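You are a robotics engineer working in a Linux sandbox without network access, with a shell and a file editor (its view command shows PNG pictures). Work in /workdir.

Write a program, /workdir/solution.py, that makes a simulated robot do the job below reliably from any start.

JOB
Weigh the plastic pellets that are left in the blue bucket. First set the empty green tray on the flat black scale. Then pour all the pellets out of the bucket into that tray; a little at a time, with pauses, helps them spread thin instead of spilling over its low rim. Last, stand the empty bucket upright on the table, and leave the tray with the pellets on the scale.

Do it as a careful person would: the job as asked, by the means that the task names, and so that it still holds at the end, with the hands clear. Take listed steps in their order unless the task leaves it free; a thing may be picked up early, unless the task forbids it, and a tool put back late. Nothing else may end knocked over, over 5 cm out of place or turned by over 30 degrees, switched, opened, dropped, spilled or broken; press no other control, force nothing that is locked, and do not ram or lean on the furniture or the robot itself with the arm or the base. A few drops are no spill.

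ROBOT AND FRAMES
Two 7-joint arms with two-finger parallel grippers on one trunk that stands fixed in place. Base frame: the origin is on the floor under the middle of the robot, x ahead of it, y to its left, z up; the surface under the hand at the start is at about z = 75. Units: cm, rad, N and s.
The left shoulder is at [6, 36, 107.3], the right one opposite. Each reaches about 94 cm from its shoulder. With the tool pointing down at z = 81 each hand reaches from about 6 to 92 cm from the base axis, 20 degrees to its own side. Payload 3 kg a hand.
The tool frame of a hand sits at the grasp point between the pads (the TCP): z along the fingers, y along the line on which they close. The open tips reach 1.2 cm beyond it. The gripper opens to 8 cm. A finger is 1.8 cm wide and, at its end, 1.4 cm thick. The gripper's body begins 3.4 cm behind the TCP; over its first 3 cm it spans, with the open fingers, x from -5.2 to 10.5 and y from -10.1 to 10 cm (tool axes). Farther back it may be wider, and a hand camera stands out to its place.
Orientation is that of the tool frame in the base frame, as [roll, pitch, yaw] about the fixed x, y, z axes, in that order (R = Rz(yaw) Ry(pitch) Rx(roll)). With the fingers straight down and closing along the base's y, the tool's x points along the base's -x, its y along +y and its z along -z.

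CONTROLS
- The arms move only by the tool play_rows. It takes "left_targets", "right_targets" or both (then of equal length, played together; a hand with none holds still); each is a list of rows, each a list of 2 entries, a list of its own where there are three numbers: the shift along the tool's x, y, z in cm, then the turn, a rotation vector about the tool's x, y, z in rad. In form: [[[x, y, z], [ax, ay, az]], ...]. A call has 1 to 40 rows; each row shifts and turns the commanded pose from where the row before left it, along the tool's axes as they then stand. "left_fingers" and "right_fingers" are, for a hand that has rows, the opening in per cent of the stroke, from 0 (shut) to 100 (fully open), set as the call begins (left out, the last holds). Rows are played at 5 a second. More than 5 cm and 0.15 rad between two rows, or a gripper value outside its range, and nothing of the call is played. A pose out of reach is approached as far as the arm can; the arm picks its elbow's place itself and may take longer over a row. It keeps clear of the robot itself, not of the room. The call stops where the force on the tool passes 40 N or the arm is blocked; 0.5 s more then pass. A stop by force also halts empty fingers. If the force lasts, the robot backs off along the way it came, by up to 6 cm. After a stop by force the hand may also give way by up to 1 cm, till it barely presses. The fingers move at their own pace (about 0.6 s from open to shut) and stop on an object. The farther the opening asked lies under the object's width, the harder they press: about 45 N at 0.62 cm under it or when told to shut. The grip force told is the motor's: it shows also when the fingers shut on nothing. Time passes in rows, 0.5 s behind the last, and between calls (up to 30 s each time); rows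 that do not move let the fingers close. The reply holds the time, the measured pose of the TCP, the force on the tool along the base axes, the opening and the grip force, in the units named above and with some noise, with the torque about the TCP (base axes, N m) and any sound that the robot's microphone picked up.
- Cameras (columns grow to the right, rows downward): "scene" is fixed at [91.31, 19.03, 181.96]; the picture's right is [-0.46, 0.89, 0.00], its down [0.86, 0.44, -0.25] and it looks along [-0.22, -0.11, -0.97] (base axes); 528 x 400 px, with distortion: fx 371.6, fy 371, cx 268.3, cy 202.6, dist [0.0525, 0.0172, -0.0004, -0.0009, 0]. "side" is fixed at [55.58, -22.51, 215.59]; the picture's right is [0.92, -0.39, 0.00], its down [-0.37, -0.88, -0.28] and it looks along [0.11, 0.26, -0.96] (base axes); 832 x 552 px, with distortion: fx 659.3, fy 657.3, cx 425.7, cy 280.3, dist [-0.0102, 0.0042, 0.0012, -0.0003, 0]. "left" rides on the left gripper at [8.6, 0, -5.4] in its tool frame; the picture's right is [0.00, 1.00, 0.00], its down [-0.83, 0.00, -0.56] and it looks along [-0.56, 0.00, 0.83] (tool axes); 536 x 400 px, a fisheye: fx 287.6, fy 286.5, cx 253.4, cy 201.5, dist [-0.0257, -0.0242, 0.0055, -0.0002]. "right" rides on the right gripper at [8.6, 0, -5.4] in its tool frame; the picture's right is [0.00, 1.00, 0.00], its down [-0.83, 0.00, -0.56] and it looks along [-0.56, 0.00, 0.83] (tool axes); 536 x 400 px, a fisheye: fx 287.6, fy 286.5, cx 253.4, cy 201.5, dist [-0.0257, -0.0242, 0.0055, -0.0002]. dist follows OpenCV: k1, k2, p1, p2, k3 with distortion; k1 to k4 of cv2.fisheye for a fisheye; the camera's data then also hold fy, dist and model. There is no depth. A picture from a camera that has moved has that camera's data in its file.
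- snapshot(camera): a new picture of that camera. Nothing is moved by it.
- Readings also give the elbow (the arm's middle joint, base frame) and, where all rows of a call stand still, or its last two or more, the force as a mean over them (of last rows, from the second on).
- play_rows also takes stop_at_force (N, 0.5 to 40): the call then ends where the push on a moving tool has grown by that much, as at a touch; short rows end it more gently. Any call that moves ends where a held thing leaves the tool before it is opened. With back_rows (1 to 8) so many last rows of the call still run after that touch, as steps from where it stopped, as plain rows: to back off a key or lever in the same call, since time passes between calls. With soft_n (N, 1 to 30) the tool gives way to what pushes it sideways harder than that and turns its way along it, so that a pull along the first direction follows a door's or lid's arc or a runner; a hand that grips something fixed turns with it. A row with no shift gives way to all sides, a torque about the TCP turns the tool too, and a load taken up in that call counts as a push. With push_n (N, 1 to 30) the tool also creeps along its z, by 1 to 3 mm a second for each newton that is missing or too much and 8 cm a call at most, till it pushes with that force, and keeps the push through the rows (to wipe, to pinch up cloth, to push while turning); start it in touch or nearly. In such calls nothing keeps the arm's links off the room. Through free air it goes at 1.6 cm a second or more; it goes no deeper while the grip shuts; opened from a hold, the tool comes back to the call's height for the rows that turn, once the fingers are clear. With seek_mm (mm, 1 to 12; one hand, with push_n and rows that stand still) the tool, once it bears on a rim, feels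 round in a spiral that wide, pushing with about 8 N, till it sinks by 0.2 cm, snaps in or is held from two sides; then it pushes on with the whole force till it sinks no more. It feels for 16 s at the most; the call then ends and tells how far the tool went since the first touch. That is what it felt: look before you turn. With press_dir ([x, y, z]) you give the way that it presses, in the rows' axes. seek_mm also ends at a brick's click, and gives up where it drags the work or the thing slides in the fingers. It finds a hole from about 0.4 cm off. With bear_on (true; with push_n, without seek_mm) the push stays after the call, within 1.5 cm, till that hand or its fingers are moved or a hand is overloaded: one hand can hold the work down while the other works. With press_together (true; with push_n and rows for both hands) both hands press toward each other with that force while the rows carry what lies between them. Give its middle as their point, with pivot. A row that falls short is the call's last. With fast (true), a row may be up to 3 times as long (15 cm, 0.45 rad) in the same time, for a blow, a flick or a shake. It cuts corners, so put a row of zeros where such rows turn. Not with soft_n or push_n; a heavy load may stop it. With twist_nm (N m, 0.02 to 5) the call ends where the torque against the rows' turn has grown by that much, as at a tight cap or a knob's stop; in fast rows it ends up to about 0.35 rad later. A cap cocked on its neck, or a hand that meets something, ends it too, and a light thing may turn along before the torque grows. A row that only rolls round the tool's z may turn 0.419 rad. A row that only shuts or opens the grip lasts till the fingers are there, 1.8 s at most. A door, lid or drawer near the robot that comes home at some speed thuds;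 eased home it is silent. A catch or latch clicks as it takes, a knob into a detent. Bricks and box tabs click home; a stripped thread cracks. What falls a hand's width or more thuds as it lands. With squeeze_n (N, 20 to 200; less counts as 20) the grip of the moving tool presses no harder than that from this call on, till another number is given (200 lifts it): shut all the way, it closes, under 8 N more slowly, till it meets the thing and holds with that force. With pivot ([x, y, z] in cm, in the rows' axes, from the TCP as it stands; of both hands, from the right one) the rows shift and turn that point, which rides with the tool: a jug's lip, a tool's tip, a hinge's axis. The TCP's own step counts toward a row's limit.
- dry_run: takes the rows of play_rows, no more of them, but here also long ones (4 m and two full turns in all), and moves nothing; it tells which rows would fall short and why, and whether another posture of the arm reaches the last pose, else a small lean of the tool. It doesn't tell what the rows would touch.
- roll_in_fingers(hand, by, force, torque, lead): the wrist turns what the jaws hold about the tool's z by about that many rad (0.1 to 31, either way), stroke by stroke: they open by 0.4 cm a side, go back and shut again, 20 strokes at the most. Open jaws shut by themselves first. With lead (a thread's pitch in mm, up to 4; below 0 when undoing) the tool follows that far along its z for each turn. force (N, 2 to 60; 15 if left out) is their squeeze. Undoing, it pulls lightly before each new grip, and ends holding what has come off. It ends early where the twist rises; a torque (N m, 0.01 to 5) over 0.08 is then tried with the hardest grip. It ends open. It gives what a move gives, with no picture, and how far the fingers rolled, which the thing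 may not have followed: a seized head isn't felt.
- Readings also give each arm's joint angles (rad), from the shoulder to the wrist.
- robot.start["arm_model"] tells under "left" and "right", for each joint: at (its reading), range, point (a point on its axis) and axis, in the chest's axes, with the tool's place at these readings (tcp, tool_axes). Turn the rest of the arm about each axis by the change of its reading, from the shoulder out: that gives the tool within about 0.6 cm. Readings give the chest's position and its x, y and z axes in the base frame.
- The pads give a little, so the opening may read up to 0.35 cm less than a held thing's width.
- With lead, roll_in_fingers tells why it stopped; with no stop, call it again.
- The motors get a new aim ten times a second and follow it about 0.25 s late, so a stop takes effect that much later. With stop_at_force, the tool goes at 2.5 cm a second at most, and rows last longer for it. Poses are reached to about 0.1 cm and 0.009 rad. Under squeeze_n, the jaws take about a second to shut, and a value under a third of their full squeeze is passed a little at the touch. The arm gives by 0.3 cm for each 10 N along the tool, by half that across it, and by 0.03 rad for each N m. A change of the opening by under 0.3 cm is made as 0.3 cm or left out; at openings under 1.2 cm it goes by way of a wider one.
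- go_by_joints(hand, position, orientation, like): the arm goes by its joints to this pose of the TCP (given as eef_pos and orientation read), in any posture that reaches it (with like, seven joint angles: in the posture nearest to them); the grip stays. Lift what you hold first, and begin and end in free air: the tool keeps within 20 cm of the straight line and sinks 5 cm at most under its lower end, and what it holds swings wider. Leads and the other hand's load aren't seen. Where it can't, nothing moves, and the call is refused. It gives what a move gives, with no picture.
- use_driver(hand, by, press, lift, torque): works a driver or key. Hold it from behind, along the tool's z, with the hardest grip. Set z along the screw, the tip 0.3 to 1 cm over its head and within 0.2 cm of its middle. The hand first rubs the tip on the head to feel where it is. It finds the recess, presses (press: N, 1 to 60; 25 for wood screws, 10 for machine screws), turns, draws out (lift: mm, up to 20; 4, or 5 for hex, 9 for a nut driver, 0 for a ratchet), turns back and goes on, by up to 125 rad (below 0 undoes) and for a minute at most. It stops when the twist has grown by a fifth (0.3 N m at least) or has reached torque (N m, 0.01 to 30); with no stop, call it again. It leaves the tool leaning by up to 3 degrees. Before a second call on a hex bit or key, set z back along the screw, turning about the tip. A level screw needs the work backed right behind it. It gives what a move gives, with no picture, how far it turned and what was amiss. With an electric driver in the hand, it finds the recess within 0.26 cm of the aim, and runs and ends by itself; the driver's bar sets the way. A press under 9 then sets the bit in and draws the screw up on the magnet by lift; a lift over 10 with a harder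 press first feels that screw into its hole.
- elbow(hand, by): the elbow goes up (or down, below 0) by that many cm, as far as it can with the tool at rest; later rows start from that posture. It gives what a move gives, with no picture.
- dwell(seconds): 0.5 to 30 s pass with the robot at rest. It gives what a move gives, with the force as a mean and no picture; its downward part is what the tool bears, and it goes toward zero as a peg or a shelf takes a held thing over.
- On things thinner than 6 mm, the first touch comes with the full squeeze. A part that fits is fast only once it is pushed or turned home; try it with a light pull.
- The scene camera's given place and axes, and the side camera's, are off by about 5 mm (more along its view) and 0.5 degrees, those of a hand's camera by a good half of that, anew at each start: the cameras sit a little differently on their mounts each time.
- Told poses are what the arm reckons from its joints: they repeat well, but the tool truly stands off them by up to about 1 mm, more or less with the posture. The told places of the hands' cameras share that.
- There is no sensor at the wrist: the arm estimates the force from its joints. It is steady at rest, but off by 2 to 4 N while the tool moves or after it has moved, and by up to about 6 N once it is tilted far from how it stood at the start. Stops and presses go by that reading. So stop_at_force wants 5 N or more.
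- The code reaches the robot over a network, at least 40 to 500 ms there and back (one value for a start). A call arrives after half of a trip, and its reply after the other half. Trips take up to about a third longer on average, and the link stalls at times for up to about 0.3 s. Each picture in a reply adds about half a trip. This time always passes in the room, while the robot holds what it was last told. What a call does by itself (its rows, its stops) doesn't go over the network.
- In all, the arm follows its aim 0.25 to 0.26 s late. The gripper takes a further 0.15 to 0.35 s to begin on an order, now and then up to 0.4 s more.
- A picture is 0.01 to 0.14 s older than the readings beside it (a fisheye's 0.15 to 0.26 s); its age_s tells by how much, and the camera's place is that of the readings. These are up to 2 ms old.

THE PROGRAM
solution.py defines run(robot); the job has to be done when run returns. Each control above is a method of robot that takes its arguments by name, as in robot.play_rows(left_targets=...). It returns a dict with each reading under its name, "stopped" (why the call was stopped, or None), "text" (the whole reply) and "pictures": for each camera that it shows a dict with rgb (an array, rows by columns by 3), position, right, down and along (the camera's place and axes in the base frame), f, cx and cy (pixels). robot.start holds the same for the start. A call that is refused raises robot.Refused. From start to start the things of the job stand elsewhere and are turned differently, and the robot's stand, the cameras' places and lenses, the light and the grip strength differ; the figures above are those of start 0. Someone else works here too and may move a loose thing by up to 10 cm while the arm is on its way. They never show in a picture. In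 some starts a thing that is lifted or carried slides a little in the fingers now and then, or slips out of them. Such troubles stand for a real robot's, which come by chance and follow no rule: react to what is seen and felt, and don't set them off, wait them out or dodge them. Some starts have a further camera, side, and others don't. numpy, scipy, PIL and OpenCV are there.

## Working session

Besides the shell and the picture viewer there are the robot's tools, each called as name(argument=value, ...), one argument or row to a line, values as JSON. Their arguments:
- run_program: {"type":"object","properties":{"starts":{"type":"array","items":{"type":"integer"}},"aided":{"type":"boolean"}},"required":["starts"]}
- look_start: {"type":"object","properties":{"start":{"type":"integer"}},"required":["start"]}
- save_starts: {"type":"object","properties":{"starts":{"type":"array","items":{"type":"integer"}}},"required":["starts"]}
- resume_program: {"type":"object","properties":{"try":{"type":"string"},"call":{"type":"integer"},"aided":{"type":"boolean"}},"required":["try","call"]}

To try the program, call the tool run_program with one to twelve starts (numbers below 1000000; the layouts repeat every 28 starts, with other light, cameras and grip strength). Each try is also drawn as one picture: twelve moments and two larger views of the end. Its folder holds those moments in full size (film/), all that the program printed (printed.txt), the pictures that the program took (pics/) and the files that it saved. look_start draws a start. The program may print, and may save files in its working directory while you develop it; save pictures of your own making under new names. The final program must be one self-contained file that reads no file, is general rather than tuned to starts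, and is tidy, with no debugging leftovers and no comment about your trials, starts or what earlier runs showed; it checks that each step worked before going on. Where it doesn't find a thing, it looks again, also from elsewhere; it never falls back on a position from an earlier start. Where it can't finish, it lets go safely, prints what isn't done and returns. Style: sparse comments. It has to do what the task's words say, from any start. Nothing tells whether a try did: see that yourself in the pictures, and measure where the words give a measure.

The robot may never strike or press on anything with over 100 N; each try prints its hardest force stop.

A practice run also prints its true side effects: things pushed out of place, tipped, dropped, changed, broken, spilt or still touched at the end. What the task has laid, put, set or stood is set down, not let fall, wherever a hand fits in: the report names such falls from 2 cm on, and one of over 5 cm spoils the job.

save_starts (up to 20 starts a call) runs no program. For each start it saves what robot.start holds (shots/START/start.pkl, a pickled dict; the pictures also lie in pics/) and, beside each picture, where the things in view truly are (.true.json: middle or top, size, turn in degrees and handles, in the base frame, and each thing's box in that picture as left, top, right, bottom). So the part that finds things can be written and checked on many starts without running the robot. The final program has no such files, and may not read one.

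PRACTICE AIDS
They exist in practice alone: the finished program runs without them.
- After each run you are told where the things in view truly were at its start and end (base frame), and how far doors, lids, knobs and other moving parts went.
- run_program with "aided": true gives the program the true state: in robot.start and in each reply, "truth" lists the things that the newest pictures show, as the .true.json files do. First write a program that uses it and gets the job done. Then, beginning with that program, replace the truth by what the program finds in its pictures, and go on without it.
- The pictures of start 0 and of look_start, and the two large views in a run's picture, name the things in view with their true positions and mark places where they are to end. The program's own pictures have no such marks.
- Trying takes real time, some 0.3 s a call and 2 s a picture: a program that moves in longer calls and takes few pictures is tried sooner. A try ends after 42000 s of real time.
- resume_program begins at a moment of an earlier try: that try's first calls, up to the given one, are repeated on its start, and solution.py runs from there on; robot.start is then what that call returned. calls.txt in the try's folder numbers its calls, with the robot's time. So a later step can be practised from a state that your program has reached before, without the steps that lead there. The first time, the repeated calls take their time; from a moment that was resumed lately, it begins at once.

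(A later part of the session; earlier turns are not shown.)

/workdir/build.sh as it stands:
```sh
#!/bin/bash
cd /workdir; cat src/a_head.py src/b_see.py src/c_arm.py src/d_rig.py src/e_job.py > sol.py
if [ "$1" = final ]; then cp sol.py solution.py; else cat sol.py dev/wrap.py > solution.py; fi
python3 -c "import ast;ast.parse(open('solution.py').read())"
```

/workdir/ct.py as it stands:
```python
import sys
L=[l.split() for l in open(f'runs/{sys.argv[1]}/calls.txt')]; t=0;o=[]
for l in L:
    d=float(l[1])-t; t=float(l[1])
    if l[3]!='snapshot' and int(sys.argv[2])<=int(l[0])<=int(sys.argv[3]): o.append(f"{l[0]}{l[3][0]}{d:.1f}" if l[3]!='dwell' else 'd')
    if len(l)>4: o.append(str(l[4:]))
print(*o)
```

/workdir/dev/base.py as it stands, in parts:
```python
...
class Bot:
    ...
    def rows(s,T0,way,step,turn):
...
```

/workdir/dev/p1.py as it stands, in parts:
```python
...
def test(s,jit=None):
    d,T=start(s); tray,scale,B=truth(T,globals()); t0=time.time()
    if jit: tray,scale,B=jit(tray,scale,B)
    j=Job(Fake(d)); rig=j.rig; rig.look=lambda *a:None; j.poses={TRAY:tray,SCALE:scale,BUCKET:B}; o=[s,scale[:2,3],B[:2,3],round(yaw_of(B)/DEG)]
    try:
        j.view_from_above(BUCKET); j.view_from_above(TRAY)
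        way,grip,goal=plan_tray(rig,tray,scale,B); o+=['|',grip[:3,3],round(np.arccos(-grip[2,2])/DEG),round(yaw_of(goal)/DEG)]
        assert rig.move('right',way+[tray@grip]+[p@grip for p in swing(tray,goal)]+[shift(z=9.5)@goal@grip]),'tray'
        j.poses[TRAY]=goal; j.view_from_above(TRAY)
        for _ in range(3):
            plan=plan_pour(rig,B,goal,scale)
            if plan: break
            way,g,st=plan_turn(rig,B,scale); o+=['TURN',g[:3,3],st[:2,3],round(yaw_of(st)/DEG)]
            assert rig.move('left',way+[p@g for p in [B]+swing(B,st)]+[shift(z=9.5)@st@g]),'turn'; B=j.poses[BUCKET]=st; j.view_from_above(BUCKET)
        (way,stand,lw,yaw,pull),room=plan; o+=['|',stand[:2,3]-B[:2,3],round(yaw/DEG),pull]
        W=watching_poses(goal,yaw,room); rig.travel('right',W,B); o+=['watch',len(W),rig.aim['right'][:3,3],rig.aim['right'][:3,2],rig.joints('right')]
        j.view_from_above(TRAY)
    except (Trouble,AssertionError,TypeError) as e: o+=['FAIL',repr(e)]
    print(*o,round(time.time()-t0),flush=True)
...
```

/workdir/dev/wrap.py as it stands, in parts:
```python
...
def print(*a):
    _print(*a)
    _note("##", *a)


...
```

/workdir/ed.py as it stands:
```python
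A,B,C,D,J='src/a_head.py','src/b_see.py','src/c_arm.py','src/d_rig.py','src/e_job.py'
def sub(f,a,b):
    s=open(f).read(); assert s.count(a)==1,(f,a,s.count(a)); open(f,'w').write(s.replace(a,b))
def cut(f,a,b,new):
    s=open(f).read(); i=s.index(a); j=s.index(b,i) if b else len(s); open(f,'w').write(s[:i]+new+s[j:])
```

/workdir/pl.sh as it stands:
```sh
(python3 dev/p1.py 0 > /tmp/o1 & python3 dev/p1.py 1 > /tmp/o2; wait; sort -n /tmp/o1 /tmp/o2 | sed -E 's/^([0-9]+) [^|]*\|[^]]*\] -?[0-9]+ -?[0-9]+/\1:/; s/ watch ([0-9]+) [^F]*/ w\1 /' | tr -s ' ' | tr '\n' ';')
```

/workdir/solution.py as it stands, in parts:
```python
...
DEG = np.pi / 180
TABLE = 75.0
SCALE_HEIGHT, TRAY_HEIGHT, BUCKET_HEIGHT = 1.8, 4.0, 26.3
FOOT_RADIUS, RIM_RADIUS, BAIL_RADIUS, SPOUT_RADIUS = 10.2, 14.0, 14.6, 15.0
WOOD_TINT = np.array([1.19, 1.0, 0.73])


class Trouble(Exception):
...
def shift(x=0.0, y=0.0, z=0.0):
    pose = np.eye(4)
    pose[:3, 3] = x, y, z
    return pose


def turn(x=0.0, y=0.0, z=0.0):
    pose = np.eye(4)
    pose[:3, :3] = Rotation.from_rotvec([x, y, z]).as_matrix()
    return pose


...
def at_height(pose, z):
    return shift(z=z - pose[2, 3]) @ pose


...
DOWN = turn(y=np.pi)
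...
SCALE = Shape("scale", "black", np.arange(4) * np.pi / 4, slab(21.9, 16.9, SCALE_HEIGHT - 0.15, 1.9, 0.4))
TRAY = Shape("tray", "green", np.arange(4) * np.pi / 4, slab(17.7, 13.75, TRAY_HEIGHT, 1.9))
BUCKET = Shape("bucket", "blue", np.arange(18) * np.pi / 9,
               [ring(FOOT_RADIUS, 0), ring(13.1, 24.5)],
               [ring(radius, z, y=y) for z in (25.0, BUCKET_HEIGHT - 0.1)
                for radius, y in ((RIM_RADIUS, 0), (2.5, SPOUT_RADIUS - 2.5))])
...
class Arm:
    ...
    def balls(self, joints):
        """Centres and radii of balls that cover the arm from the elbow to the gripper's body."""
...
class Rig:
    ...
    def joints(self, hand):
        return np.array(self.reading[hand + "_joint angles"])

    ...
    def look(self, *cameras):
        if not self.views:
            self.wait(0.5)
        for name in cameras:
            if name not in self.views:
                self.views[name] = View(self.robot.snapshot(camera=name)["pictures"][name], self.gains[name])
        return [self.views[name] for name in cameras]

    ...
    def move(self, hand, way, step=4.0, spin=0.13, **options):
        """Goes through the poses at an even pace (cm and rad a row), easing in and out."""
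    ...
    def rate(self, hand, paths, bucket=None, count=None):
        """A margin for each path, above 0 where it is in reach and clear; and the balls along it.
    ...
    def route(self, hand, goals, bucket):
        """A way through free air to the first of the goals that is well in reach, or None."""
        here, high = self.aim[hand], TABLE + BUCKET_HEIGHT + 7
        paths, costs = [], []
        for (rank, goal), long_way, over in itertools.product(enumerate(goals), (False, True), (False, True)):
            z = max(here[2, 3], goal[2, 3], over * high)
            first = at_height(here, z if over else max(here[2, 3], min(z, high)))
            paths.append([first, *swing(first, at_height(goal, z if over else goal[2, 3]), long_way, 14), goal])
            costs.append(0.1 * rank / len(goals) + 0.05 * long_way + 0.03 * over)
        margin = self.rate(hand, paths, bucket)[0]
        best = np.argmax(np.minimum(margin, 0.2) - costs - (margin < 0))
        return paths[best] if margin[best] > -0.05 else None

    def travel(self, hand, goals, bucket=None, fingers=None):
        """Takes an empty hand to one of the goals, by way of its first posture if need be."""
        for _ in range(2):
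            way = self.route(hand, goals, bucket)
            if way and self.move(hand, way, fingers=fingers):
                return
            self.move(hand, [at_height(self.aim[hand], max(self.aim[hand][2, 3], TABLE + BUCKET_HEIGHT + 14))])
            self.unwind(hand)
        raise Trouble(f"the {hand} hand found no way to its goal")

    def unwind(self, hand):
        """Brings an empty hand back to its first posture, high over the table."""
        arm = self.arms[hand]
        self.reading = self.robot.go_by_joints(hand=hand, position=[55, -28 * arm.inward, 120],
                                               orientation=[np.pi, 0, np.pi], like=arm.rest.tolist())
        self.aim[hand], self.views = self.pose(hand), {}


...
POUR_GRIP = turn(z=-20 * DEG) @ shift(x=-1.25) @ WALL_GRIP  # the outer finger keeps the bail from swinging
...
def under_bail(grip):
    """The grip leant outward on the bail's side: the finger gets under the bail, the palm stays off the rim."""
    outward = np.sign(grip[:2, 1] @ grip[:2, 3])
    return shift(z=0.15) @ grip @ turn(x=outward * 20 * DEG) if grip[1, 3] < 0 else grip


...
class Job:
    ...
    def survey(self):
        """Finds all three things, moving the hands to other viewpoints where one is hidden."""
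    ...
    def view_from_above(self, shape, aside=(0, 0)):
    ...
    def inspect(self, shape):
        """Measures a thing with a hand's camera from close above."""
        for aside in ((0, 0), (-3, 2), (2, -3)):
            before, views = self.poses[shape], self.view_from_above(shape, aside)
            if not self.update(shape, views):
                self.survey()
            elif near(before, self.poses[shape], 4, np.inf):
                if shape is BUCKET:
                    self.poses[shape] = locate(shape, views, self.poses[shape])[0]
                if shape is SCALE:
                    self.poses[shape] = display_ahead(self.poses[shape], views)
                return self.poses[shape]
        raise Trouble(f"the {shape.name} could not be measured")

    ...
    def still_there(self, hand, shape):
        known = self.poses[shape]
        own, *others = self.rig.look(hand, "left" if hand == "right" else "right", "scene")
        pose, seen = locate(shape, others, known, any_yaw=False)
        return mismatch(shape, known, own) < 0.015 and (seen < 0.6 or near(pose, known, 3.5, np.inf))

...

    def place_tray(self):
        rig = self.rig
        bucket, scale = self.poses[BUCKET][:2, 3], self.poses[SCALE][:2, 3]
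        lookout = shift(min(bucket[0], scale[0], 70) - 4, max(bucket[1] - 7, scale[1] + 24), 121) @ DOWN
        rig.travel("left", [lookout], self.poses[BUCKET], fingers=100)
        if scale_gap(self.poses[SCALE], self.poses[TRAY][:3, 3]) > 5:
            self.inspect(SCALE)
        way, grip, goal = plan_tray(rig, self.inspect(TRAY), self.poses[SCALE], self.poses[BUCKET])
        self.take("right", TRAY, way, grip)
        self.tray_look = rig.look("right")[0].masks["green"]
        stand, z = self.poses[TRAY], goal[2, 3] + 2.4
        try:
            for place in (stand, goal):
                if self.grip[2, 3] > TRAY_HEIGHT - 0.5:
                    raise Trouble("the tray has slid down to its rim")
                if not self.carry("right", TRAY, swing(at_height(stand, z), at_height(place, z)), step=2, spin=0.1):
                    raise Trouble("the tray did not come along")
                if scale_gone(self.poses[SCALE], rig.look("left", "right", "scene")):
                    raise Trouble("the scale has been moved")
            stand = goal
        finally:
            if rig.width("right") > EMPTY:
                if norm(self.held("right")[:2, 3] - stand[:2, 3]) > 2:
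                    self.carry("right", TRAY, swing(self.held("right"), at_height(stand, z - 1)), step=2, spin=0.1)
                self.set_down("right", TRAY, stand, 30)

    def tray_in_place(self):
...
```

```bash
cd /workdir && python3 - <<'E'
from ed import *
sub(A,'''WOOD_TINT = np.array([1.19, 1.0, 0.73])
''','''WOOD_TINT = np.array([1.19, 1.0, 0.73])
OTHER = {"left": "right", "right": "left"}
''')
sub(J,'''self.rig.look(hand, "left" if hand == "right" else "right", "scene")''','''self.rig.look(hand, OTHER[hand], "scene")''')
sub(D,'''        margin = self.rate(hand, paths, bucket)[0]
''','''        margin, centres, radii = self.rate(hand, paths, bucket)
        other = self.arms[OTHER[hand]].balls(self.joints(OTHER[hand])[None])[0]
        gaps = (norm(centres[..., None, :] - other, axis=-1) - radii[:, None] - radii).min((1, 2, 3))
        margin = np.minimum(margin, 0.1 * (gaps - 3))
''')
sub(D,'''            self.move(hand, [at_height(self.aim[hand], max(self.aim[hand][2, 3], TABLE + BUCKET_HEIGHT + 14))])
            self.unwind(hand)
''','''            self.unwind(hand)
            self.unwind(OTHER[hand])
''')
sub(D,'''        """Takes an empty hand to one of the goals, by way of its first posture if need be."""''','''        """Takes a hand to one of the goals while both are empty, by way of their first postures if need be."""''')
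sub(D,'''        arm = self.arms[hand]
        self.reading = self.robot.go_by_joints''','''        arm = self.arms[hand]
        self.move(hand, [at_height(self.aim[hand], max(self.aim[hand][2, 3], TABLE + BUCKET_HEIGHT + 14))])
        self.reading = self.robot.go_by_joints''')
sub(D,'[55, -28 * arm.inward, 120]','[55, -34 * arm.inward, 120]')
sub(J,'''    def place_tray(self):
        rig = self.rig
        bucket, scale = self.poses[BUCKET][:2, 3], self.poses[SCALE][:2, 3]
        lookout = shift(min(bucket[0], scale[0], 70) - 4, max(bucket[1] - 7, scale[1] + 24), 121) @ DOWN
        rig.travel("left", [lookout], self.poses[BUCKET], fingers=100)
''','''    def make_room(self):
        """Takes the left hand out of the right one's way, to where it sees the scale."""
        bucket, scale = self.poses[BUCKET][:2, 3], self.poses[SCALE][:2, 3]
        lookout = shift(min(bucket[0], scale[0], 70) - 4, max(bucket[1] - 7, scale[1] + 24), 121) @ DOWN
        self.rig.travel("left", [lookout], self.poses[BUCKET], fingers=100)

    def place_tray(self):
        rig = self.rig
''')
sub(J,'''        self.survey()
        self.done[tray] = self.tray_in_place()''','''        self.survey()
        self.make_room()
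        self.done[tray] = self.tray_in_place()''')
s=open('dev/p1.py').read()
s=s.replace("j.view_from_above(BUCKET); j.view_from_above(TRAY)","j.make_room(); j.view_from_above(SCALE); j.view_from_above(TRAY)")
s=s.replace("j.poses[TRAY]=goal; j.view_from_above(TRAY)","j.poses[TRAY]=goal; j.view_from_above(TRAY); j.view_from_above(BUCKET)")
s=s.replace("            way,g,st=plan_turn","            rig.travel('right',[shift(45,-25,108)@turn(z=a)@DOWN for a in(1.2,.6,0)],B)\n            way,g,st=plan_turn")
s=s.replace("""        j.view_from_above(TRAY)
    except""","""        rig.move('left',way+[shift(z=10.5)@B@under_bail(POUR_GRIP)]); j.make_room(); j.view_from_above(TRAY); j.view_from_above(BUCKET); rig.travel('right',W,B); j.view_from_above(TRAY)
    except""")
open('dev/p1.py','w').write(s)
E
./build.sh final && awk 'length>120' solution.py; bash pl.sh; grep -c FAIL /tmp/o1 /tmp/o2
```

```text
0: | [0. 0.] 0 0 w64 ;1: TURN [11.1 6.4 23.5] [63.3 29.9] 0 | [0. 0.] 0 0 w65 ;2: | [0. 0.] 0 0 w57 ;3: | [0. 0.] 0 0 w58 ;4: | [0. 0.] 0 0 w54 ;5: | [0. 0.] 15 0 w69 ;6: | [0. 0.] -7 0 w24 ;7: TURN [ -5.6 -11.6 23.5] [57.9 44.4] 0 | [0. 0.] 0 0 w56 ;8: | [0. 0.] 0 0 w51 ;9: | [0. 0.] 0 0 w52 ;10: | [0. 0.] -7 0 w24 ;11: | [0. 0.] 0 0 w52 ;12: | [0. 0.] 7 0 w63 ;13: TURN [ -5.6 -11.6 23.5] [57.6 25.4] 0 | [0. 0.] 0 0 w53 ;14: | [0. 0.] 7 0 w59 ;15: | [0. 0.] -15 0 w8 ;16: | [0. 0.] 0 0 w58 ;17: TURN [ 8.3 9.8 23.5] [56.6 37.1] 0 | [0. 0.] 7 0 w60 ;18: | [0. 0.] -7 0 w21 ;19: | [0. 0.] 0 0 w55 ;20: | [0. 0.] 7 0 w63 ;21: TURN [ 8.3 9.8 23.5] [57.3 30.2] 0 | [4. 0.] 0 0 w27 ;22: TURN [11.1 6.4 23.5] [48.1 29.6] 0 | [0. 0.] 0 0 w37 ;23: | [0. 0.] -15 0 w4 ;24: | [0. 0.] 15 16 w67 ;25: | [0. 0.] 0 0 w66 ;26: | [0. 0.] 0 0 w65 ;27: | [0. 0.] 0 0 w38 ;/tmp/o1:0
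/tmp/o2:0
```

```bash
cd /workdir && cp solution.py final_v4.py && ./build.sh && cat >> solution.py <<'E'


def _run(robot):
    job = Job(robot)
    job.poses[SCALE] = shift(68.9, 7.6, TABLE) @ turn(z=-84 * DEG)
    job.survey()
    job.make_room()
    print(job.tray_in_place())
    job.rig.unwind("right")
    job.rig.unwind("left")
    print(job.rig.reading["left_eef_pos"], job.rig.reading["right_eef_pos"])
E
```

```text
(no output)
```

resume_program(
  try="052_start3043",
  call=102,
)

```text
start 3043: the program ran to its end; ended at 138 s after 11 calls; force stops 0; side effects: none; picture: runs/054_start3043/film.png
truly, at the start (base frame, cm): finished parts tray middle [63.0, -23.0, 77.0], turned 0.0 degrees; pellet scale middle [68.9, 7.6, 75.9], turned 6.0 degrees; bucket middle [65.0, 35.0, 88.2], turned 0.0 degrees; aisle row first table top top [134.0, 7.0, 75.0], turned 0.0 degrees; bucket handle middle [65.0, 21.7, 98.8], turned to 93.0 degrees (shut 93.0, open -93.0); pellet scale tare button middle [75.2, -0.4, 76.9], slid to -0.0 (shut 0.0, open 0.2)
truly, at the end (base frame, cm): finished parts tray middle [69.1, 9.2, 78.8], turned 96.0 degrees; pellet scale middle [68.9, 7.6, 75.9], turned 6.0 degrees; bucket middle [64.1, 33.5, 88.2], turned 1.0 degrees; aisle row first table top top [134.0, 7.0, 75.0], turned 0.0 degrees; bucket handle middle [64.3, 20.2, 98.8], turned to 93.0 degrees (shut 93.0, open -93.0)
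truly, parts that move: bucket handle turns from 93 (shut) to -93 (open) degrees: 93 at the start, 84 to 93 on the way, 93 at the end; pellet scale tare button slides from 0 (shut) to 2 (open) mm: -0 at the start, -0 to -0 on the way, -0 at the end
True
[55.03, 34.01, 119.98] [55.05, -33.92, 120.03]
```

```bash
cd /workdir && ./build.sh final && cmp solution.py final_v4.py
```

```text
(no output)
```

run_program(
  starts=[4032,4033,4034,4035,4036,4037,4038,4039,4040,4041,4042,4043],
)

```text
start 4032: the program ran to its end; ended at 251 s after 202 calls; force stops 0; side effects: none; picture: runs/055_start4032/film.png
truly, at the start (base frame, cm): finished parts tray middle [73.0, -23.0, 77.0], turned 0.0 degrees; pellet scale middle [73.1, 9.5, 75.9], turned 91.0 degrees; bucket middle [75.0, 35.0, 88.2], turned 0.0 degrees; aisle row first table top top [144.0, 7.0, 75.0], turned 0.0 degrees; bucket handle middle [75.0, 21.7, 98.8], turned to 93.0 degrees (shut 93.0, open -93.0)
truly, at the end (base frame, cm): finished parts tray middle [71.1, 9.5, 78.8], turned 1.0 degrees; pellet scale middle [73.1, 9.5, 75.9], turned 91.0 degrees; bucket middle [73.4, 34.9, 88.2], turned 1.0 degrees; aisle row first table top top [144.0, 7.0, 75.0], turned 0.0 degrees; bucket handle middle [73.7, 21.7, 98.8], turned to 93.0 degrees (shut 93.0, open -93.0); pellet scale tare button middle [81.6, 15.1, 76.9], slid to -0.0 (shut 0.0, open 0.2)
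truly, parts that move: bucket handle turns from 93 (shut) to -93 (open) degrees: 93 at the start, 86.3 to 93 on the way, 93 at the end; pellet scale tare button slides from 0 (shut) to 2 (open) mm: -0 at the start, -0 to -0 on the way, -0 at the end
Done.

start 4033: the program ran to its end; ended at 239 s after 202 calls; force stops 0; side effects: none; picture: runs/055_start4033/film.png
truly, at the start (base frame, cm): finished parts tray middle [73.0, -28.0, 77.0], turned 0.0 degrees; pellet scale middle [75.0, -2.0, 75.9], turned 90.0 degrees; bucket middle [63.3, 29.9, 88.2], turned 85.0 degrees; aisle row first table top top [144.0, 2.0, 75.0], turned 0.0 degrees; bucket handle middle [76.5, 28.7, 98.8], turned to 93.0 degrees (shut 93.0, open -93.0)
truly, at the end (base frame, cm): finished parts tray middle [73.3, -1.9, 78.8], turned 0.0 degrees; pellet scale middle [75.0, -2.0, 75.9], turned 90.0 degrees; bucket middle [61.6, 29.8, 88.2], turned 1.0 degrees; aisle row first table top top [144.0, 2.0, 75.0], turned 0.0 degrees; bucket handle middle [61.9, 16.5, 98.8], turned to 93.0 degrees (shut 93.0, open -93.0); pellet scale tare button middle [83.6, 3.5, 76.9], slid to -0.0 (shut 0.0, open 0.2)
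truly, parts that move: bucket handle turns from 93 (shut) to -93 (open) degrees: 93 at the start, 85.7 to 93 on the way, 93 at the end; pellet scale tare button slides from 0 (shut) to 2 (open) mm: -0 at the start, -0 to -0 on the way, -0 at the end
Done.

start 4034: the program ran to its end; ended at 220 s after 201 calls; force stops 0; side effects: none; picture: runs/055_start4034/film.png
truly, at the start (base frame, cm): finished parts tray middle [73.0, -28.0, 77.0], turned 0.0 degrees; pellet scale middle [65.7, 3.0, 75.9], turned 73.0 degrees; bucket middle [75.0, 30.0, 88.2], turned 0.0 degrees; aisle row first table top top [144.0, 2.0, 75.0], turned 0.0 degrees; bucket handle middle [75.0, 16.7, 98.8], turned to 93.0 degrees (shut 93.0, open -93.0); pellet scale tare button middle [75.5, 5.8, 76.9], slid to -0.0 (shut 0.0, open 0.2)
truly, at the end (base frame, cm): finished parts tray middle [63.9, 3.6, 78.8], turned -17.0 degrees; pellet scale middle [65.7, 3.0, 75.9], turned 73.0 degrees; bucket middle [74.3, 30.5, 88.2], turned 0.0 degrees; aisle row first table top top [144.0, 2.0, 75.0], turned 0.0 degrees; bucket handle middle [74.3, 17.2, 98.8], turned to 93.0 degrees (shut 93.0, open -93.0); pellet scale tare button middle [75.5, 5.8, 76.9], slid to -0.0 (shut 0.0, open 0.2)
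truly, parts that move: bucket handle turns from 93 (shut) to -93 (open) degrees: 93 at the start, 85.9 to 93 on the way, 93 at the end; pellet scale tare button slides from 0 (shut) to 2 (open) mm: -0 at the start, -0 to -0 on the way, -0 at the end
Done.

start 4035: the program ran to its end; ended at 270 s after 203 calls; force stops 0; side effects: none; picture: runs/055_start4035/film.png
truly, at the start (base frame, cm): finished parts tray middle [68.0, -33.0, 77.0], turned 0.0 degrees; pellet scale middle [70.0, -7.0, 75.9], turned 90.0 degrees; bucket middle [58.7, 20.0, 88.2], turned -85.0 degrees; aisle row first table top top [139.0, -3.0, 75.0], turned 0.0 degrees; bucket handle middle [45.5, 18.9, 98.8], turned to 93.0 degrees (shut 93.0, open -93.0)
truly, at the end (base frame, cm): finished parts tray middle [68.3, -7.5, 78.8], turned 0.0 degrees; pellet scale middle [70.0, -7.0, 75.9], turned 90.0 degrees; bucket middle [58.3, 20.3, 88.2], turned 0.0 degrees; aisle row first table top top [139.0, -3.0, 75.0], turned 0.0 degrees; bucket handle middle [58.3, 7.0, 98.8], turned to 93.0 degrees (shut 93.0, open -93.0); pellet scale tare button middle [78.6, -1.5, 76.9], slid to -0.0 (shut 0.0, open 0.2)
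truly, parts that move: bucket handle turns from 93 (shut) to -93 (open) degrees: 93 at the start, 86.5 to 93 on the way, 93 at the end; pellet scale tare button slides from 0 (shut) to 2 (open) mm: -0 at the start, -0 to -0 on the way, -0 at the end
Done.

start 4036: the program ran to its end; ended at 206 s after 203 calls; force stops 0; side effects: none; picture: runs/055_start4036/film.png
truly, at the start (base frame, cm): finished parts tray middle [73.0, -28.0, 77.0], turned 0.0 degrees; pellet scale middle [62.0, 1.3, 75.9], turned -1.0 degrees; bucket middle [75.0, 30.0, 88.2], turned 0.0 degrees; aisle row first table top top [144.0, 2.0, 75.0], turned 0.0 degrees; bucket handle middle [75.0, 16.7, 98.8], turned to 93.0 degrees (shut 93.0, open -93.0); pellet scale tare button middle [67.4, -7.4, 76.9], slid to -0.0 (shut 0.0, open 0.2)
truly, at the end (base frame, cm): finished parts tray middle [62.5, 2.8, 78.8], turned 90.0 degrees; pellet scale middle [62.0, 1.3, 75.9], turned -1.0 degrees; bucket middle [74.5, 29.8, 88.2], turned -1.0 degrees; aisle row first table top top [144.0, 2.0, 75.0], turned 0.0 degrees; bucket handle middle [74.3, 16.5, 98.8], turned to 93.0 degrees (shut 93.0, open -93.0); pellet scale tare button middle [67.4, -7.4, 76.9], slid to -0.0 (shut 0.0, open 0.2)
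truly, parts that move: bucket handle turns from 93 (shut) to -93 (open) degrees: 93 at the start, 86.4 to 93 on the way, 93 at the end; pellet scale tare button slides from 0 (shut) to 2 (open) mm: -0 at the start, -0 to -0 on the way, -0 at the end
Done.

start 4037: the program ran to its end; ended at 753 s after 468 calls; force stops 2, the hardest at 59 N; side effects: bucket tipped; picture: runs/055_start4037/film.png
truly, at the start (base frame, cm): finished parts tray middle [63.0, -28.0, 77.0], turned 0.0 degrees; pellet scale middle [80.8, 2.7, 75.9], turned -115.0 degrees; bucket middle [65.0, 30.0, 88.2], turned 0.0 degrees; aisle row first table top top [134.0, 2.0, 75.0], turned 0.0 degrees; bucket handle middle [65.0, 16.7, 98.8], turned to 93.0 degrees (shut 93.0, open -93.0); pellet scale tare button middle [70.7, 1.3, 76.9], slid to -0.0 (shut 0.0, open 0.2)
truly, at the end (base frame, cm): finished parts tray middle [81.9, 2.9, 78.8], turned -24.0 degrees; pellet scale middle [80.8, 2.7, 75.9], turned -114.0 degrees; bucket middle [46.0, 18.1, 87.9], turned -7.0 degrees; aisle row first table top top [134.0, 2.0, 75.0], turned 0.0 degrees
truly, parts that move: bucket handle turns from 93 (shut) to -93 (open) degrees: 93 at the start, -93 to 93 on the way, -91.2 at the end; pellet scale tare button slides from 0 (shut) to 2 (open) mm: -0 at the start, -0 to -0 on the way, -0 at the end
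Starting over: the bucket slipped out of the fingers
Starting over: the bucket has slid down to its rim
Starting over: the bucket has slid down to its rim
Starting over: the bucket has slid down to its rim
Starting over: the bucket has slid down to its rim
Starting over: the bucket has slid down to its rim
Starting over: the bucket has slid down to its rim
Starting over: the bucket was not found
Starting over: the bucket was not found
Starting over: the bucket was not found
Not done: all pellets in the tray; empty bucket stood up

start 4038: the program ran to its end; ended at 239 s after 201 calls; force stops 0; side effects: none; picture: runs/055_start4038/film.png
truly, at the start (base frame, cm): finished parts tray middle [68.0, -28.0, 77.0], turned 0.0 degrees; pellet scale middle [52.4, 1.1, 75.9], turned -55.0 degrees; bucket middle [70.0, 30.0, 88.2], turned 0.0 degrees; aisle row first table top top [139.0, 2.0, 75.0], turned 0.0 degrees; bucket handle middle [70.0, 16.7, 98.8], turned to 93.0 degrees (shut 93.0, open -93.0)
truly, at the end (base frame, cm): finished parts tray middle [54.1, 2.2, 78.8], turned 35.0 degrees; pellet scale middle [52.4, 1.1, 75.9], turned -55.0 degrees; bucket middle [70.0, 29.6, 88.2], turned 0.0 degrees; aisle row first table top top [139.0, 2.0, 75.0], turned 0.0 degrees; pellet scale tare button middle [48.5, -8.3, 76.9], slid to -0.0 (shut 0.0, open 0.2); bucket handle middle [70.0, 16.3, 98.8], turned to 93.0 degrees (shut 93.0, open -93.0)
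truly, parts that move: bucket handle turns from 93 (shut) to -93 (open) degrees: 93 at the start, 85.3 to 93 on the way, 93 at the end; pellet scale tare button slides from 0 (shut) to 2 (open) mm: -0 at the start, -0 to -0 on the way, -0 at the end
Done.

start 4039: the program ran to its end; ended at 330 s after 233 calls; force stops 0; side effects: none; picture: runs/055_start4039/film.png
truly, at the start (base frame, cm): finished parts tray middle [68.0, -23.0, 77.0], turned 0.0 degrees; pellet scale middle [78.6, 13.4, 75.9], turned 92.0 degrees; bucket middle [53.9, 44.4, 88.2], turned 160.0 degrees; aisle row first table top top [139.0, 7.0, 75.0], turned 0.0 degrees; bucket handle middle [58.4, 56.9, 98.8], turned to 93.0 degrees (shut 93.0, open -93.0); pellet scale tare button middle [87.0, 19.2, 76.9], slid to -0.0 (shut 0.0, open 0.2)
truly, at the end (base frame, cm): finished parts tray middle [77.1, 13.1, 78.8], turned 2.0 degrees; pellet scale middle [78.6, 13.4, 75.9], turned 92.0 degrees; bucket middle [57.3, 44.6, 88.2], turned -1.0 degrees; aisle row first table top top [139.0, 7.0, 75.0], turned 0.0 degrees; bucket handle middle [57.0, 31.3, 98.8], turned to 93.0 degrees (shut 93.0, open -93.0); pellet scale tare button middle [87.0, 19.2, 76.9], slid to -0.0 (shut 0.0, open 0.2)
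truly, parts that move: bucket handle turns from 93 (shut) to -93 (open) degrees: 93 at the start, 85.8 to 93 on the way, 93 at the end; pellet scale tare button slides from 0 (shut) to 2 (open) mm: -0 at the start, -0 to -0 on the way, -0 at the end
Done.

start 4040: the program ran to its end; ended at 225 s after 208 calls; force stops 0; side effects: none; picture: runs/055_start4040/film.png
truly, at the start (base frame, cm): finished parts tray middle [68.0, -23.0, 77.0], turned 0.0 degrees; pellet scale middle [59.3, 7.6, 75.9], turned -86.0 degrees; bucket middle [70.0, 35.0, 88.2], turned 0.0 degrees; aisle row first table top top [139.0, 7.0, 75.0], turned 0.0 degrees; bucket handle middle [70.0, 21.7, 98.8], turned to 93.0 degrees (shut 93.0, open -93.0); pellet scale tare button middle [51.1, 1.5, 76.9], slid to -0.0 (shut 0.0, open 0.2)
truly, at the end (base frame, cm): finished parts tray middle [61.0, 7.6, 78.8], turned 4.0 degrees; pellet scale middle [59.3, 7.6, 75.9], turned -86.0 degrees; bucket middle [76.4, 38.0, 88.2], turned -8.0 degrees; aisle row first table top top [139.0, 7.0, 75.0], turned 0.0 degrees; pellet scale tare button middle [51.1, 1.5, 76.9], slid to -0.0 (shut 0.0, open 0.2); bucket handle middle [74.4, 24.9, 98.8], turned to 93.0 degrees (shut 93.0, open -93.0)
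truly, parts that move: bucket handle turns from 93 (shut) to -93 (open) degrees: 93 at the start, 85.4 to 93 on the way, 93 at the end; pellet scale tare button slides from 0 (shut) to 2 (open) mm: -0 at the start, -0 to -0 on the way, -0 at the end
Done.

start 4041: the program ran to its end; ended at 227 s after 203 calls; force stops 0; side effects: none; picture: runs/055_start4041/film.png
truly, at the start (base frame, cm): finished parts tray middle [73.0, -28.0, 77.0], turned 0.0 degrees; pellet scale middle [77.9, 1.3, 75.9], turned -103.0 degrees; bucket middle [59.1, 28.1, 88.2], turned 4.0 degrees; aisle row first table top top [144.0, 2.0, 75.0], turned 0.0 degrees; bucket handle middle [60.0, 14.9, 98.8], turned to 93.0 degrees (shut 93.0, open -93.0); pellet scale tare button middle [68.3, -2.2, 76.9], slid to -0.0 (shut 0.0, open 0.2)
truly, at the end (base frame, cm): finished parts tray middle [79.6, 0.7, 78.8], turned -13.0 degrees; pellet scale middle [77.9, 1.3, 75.9], turned -103.0 degrees; bucket middle [59.0, 27.5, 88.2], turned 0.0 degrees; aisle row first table top top [144.0, 2.0, 75.0], turned 0.0 degrees; pellet scale tare button middle [68.3, -2.2, 76.9], slid to -0.0 (shut 0.0, open 0.2); bucket handle middle [58.9, 14.2, 98.8], turned to 93.0 degrees (shut 93.0, open -93.0)
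truly, parts that move: bucket handle turns from 93 (shut) to -93 (open) degrees: 93 at the start, 85.5 to 93 on the way, 93 at the end; pellet scale tare button slides from 0 (shut) to 2 (open) mm: -0 at the start, -0 to -0 on the way, -0 at the end
Done.

start 4042: the program ran to its end; ended at 247 s after 218 calls; force stops 0; side effects: none; picture: runs/055_start4042/film.png
truly, at the start (base frame, cm): finished parts tray middle [68.0, -23.0, 77.0], turned 0.0 degrees; pellet scale middle [55.5, 1.9, 75.9], turned 16.0 degrees; bucket middle [70.0, 35.0, 88.2], turned 0.0 degrees; aisle row first table top top [139.0, 7.0, 75.0], turned 0.0 degrees; bucket handle middle [70.0, 21.7, 98.8], turned to 93.0 degrees (shut 93.0, open -93.0); pellet scale tare button middle [63.1, -4.9, 76.9], slid to -0.0 (shut 0.0, open 0.2)
truly, at the end (base frame, cm): finished parts tray middle [55.9, 3.1, 78.8], turned 105.0 degrees; pellet scale middle [55.5, 1.9, 75.9], turned 16.0 degrees; bucket middle [68.5, 34.9, 88.2], turned 1.0 degrees; aisle row first table top top [139.0, 7.0, 75.0], turned 0.0 degrees; pellet scale tare button middle [63.1, -4.9, 76.9], slid to -0.0 (shut 0.0, open 0.2); bucket handle middle [68.6, 21.6, 98.8], turned to 93.0 degrees (shut 93.0, open -93.0)
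truly, parts that move: bucket handle turns from 93 (shut) to -93 (open) degrees: 93 at the start, 85.8 to 93 on the way, 93 at the end; pellet scale tare button slides from 0 (shut) to 2 (open) mm: -0 at the start, -0 to -0 on the way, -0 at the end
Starting over: the tray is no longer where it was
Done.

start 4043: the program ran to its end; ended at 339 s after 275 calls; force stops 0; side effects: none; picture: runs/055_start4043/film.png
truly, at the start (base frame, cm): finished parts tray middle [73.0, -23.0, 77.0], turned 0.0 degrees; pellet scale middle [59.9, 5.5, 75.9], turned -20.0 degrees; bucket middle [62.4, 46.4, 88.2], turned -6.0 degrees; aisle row first table top top [144.0, 7.0, 75.0], turned 0.0 degrees; bucket handle middle [61.0, 33.2, 98.8], turned to 93.0 degrees (shut 93.0, open -93.0); pellet scale tare button middle [62.1, -4.5, 76.9], slid to -0.0 (shut 0.0, open 0.2)
truly, at the end (base frame, cm): finished parts tray middle [60.6, 7.2, 78.8], turned 70.0 degrees; pellet scale middle [59.9, 5.5, 75.9], turned -20.0 degrees; bucket middle [63.1, 46.2, 88.2], turned -1.0 degrees; aisle row first table top top [144.0, 7.0, 75.0], turned 0.0 degrees; pellet scale tare button middle [62.1, -4.5, 76.9], slid to -0.0 (shut 0.0, open 0.2); bucket handle middle [62.8, 33.0, 98.8], turned to 93.0 degrees (shut 93.0, open -93.0)
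truly, parts that move: bucket handle turns from 93 (shut) to -93 (open) degrees: 93 at the start, 83.3 to 93 on the way, 93 at the end; pellet scale tare button slides from 0 (shut) to 2 (open) mm: -0 at the start, -0 to -0 on the way, -0 at the end
Starting over: the tray is no longer where it was
Starting over: the bucket has slid down to its rim
Done.
```

```bash
cd /workdir; cmp solution.py final_v4.py && echo same; python3 ct.py 055_start4037 44 135; ls runs/055_start4037/pics/*.png | sed 's/.*\///; s/.png//; s/_\(.\).*/\1/' | tr '\n' ' '
```

```text
same
d 46p5.0 d 51p2.9 52p2.1 d 54p2.4 55p1.4 d 57p2.3 d 61p1.8 d 65p3.2 d 69p3.3 d 73p4.5 d 77p3.7 d 81p3.3 d 84p2.1 d d 91p4.7 92p3.9 d 95p1.7 d 98p4.9 99p2.6 d 102p4.9 d 107p2.7 108p1.8 d 110p2.3 111p2.3 d 113p2.3 d 117p4.1 d 121p4.0 d 125p2.5 d 129p3.7 d 133p2.3 134p1.9 d
000l 000r 000s 000s 005r 009r 013r 017r 018l 019s 025r 029r 030l 031s 035r 036l 037s 047r 051l 056l 060l 061r 062s 073r 074s 077r 078s 081r 082s 085r 086s 089r 091s 094r 095s 098r 103l 104r 105s 106s 111r 114l 119l 123l 124r 125s 135r 136s 139r 140s 143r 144s 147r 148s 151r 152s 158l 159r 160s 161s 165r 169l 173l 177l 178r 179s 189r 190s 193r 194s 197r 198s 201r 202s 205r 206s 212l 213r 214s 215s 219r 222l 227l 230l 231r 232s 241r 242s 245r 246s 249r 250s 253r 254s 257r 258s 264l 265r 266s 267s 271r 274l 279l 282l 283r 284s 293r 294s 297r 298s 301r 302s 305r 306s 309r 310s 316l 317r 318s 319s 323r 326l 330l 334l 335r 336s 345r 346s 349r 350s 356l 357r 358s 359s 363r 366l 370l 374l 375r 376s 385r 386s 389r 390s 393r 394s 397r 398s 401r 402s 408l 409r 410s 411s 415l 416r 417s 418s 422l 423r 424s 425s 429l 430r 431s 432s 436l 437r 438s 439s 443l 444r 445s 446s 450l 451r 452s 453s 457l 458r 459s 460s 464l 465r 466s 467s 471l 472r 473s 474s 478l 479r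 480s 481s 485l 486r 487s 488s 492l 493r 494s 495s 
```

View /workdir/runs/055_start4037/film.png

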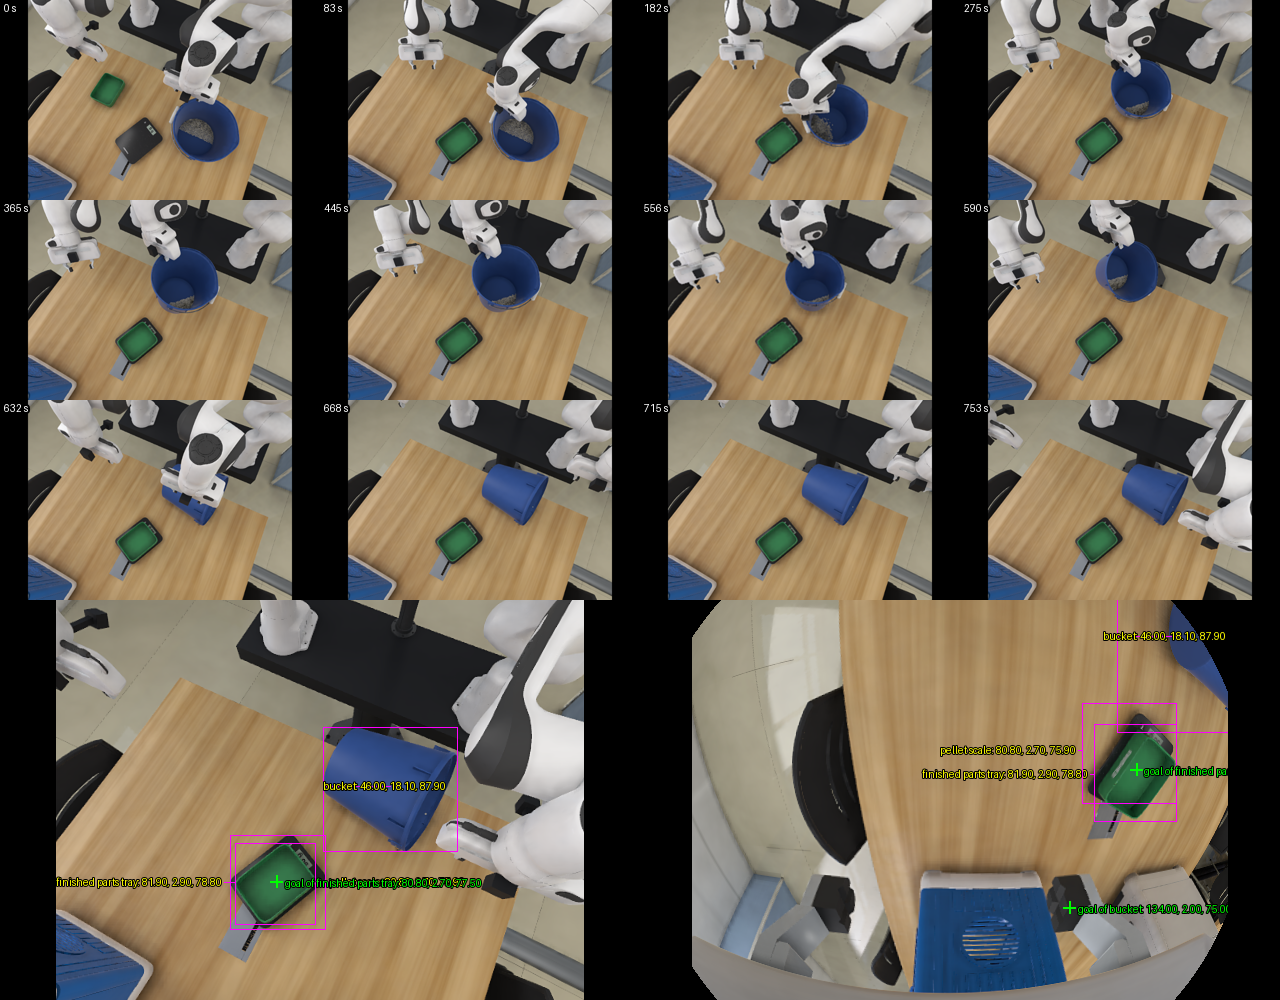

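```bash
cd /workdir && cat > seq.py <<'E'
import cv2,sys,glob,numpy as np
d=f'runs/{sys.argv[1]}/pics/';rows=[]
for row in sys.argv[2:]:
    im=[]
    for k in row.split(','):
        x=cv2.resize(cv2.imread(glob.glob(d+f'{int(k):03d}_*.png')[0]),(320,240),interpolation=cv2.INTER_AREA)
        cv2.putText(x,k,(3,14),0,.5,(0,255,255),1);im.append(x)
    rows.append(np.hstack(im))
w=max(r.shape[1] for r in rows)
cv2.imwrite('v/a.png',np.vstack([np.pad(r,((0,0),(0,w-r.shape[1]),(0,0))) for r in rows]))
E
python3 seq.py 055_start4037 77,81,85,89,94,98 78,82,86,91,95,105 114,135,139,143,147,151 123,136,140,144,148,152
```

```text
(no output)
```

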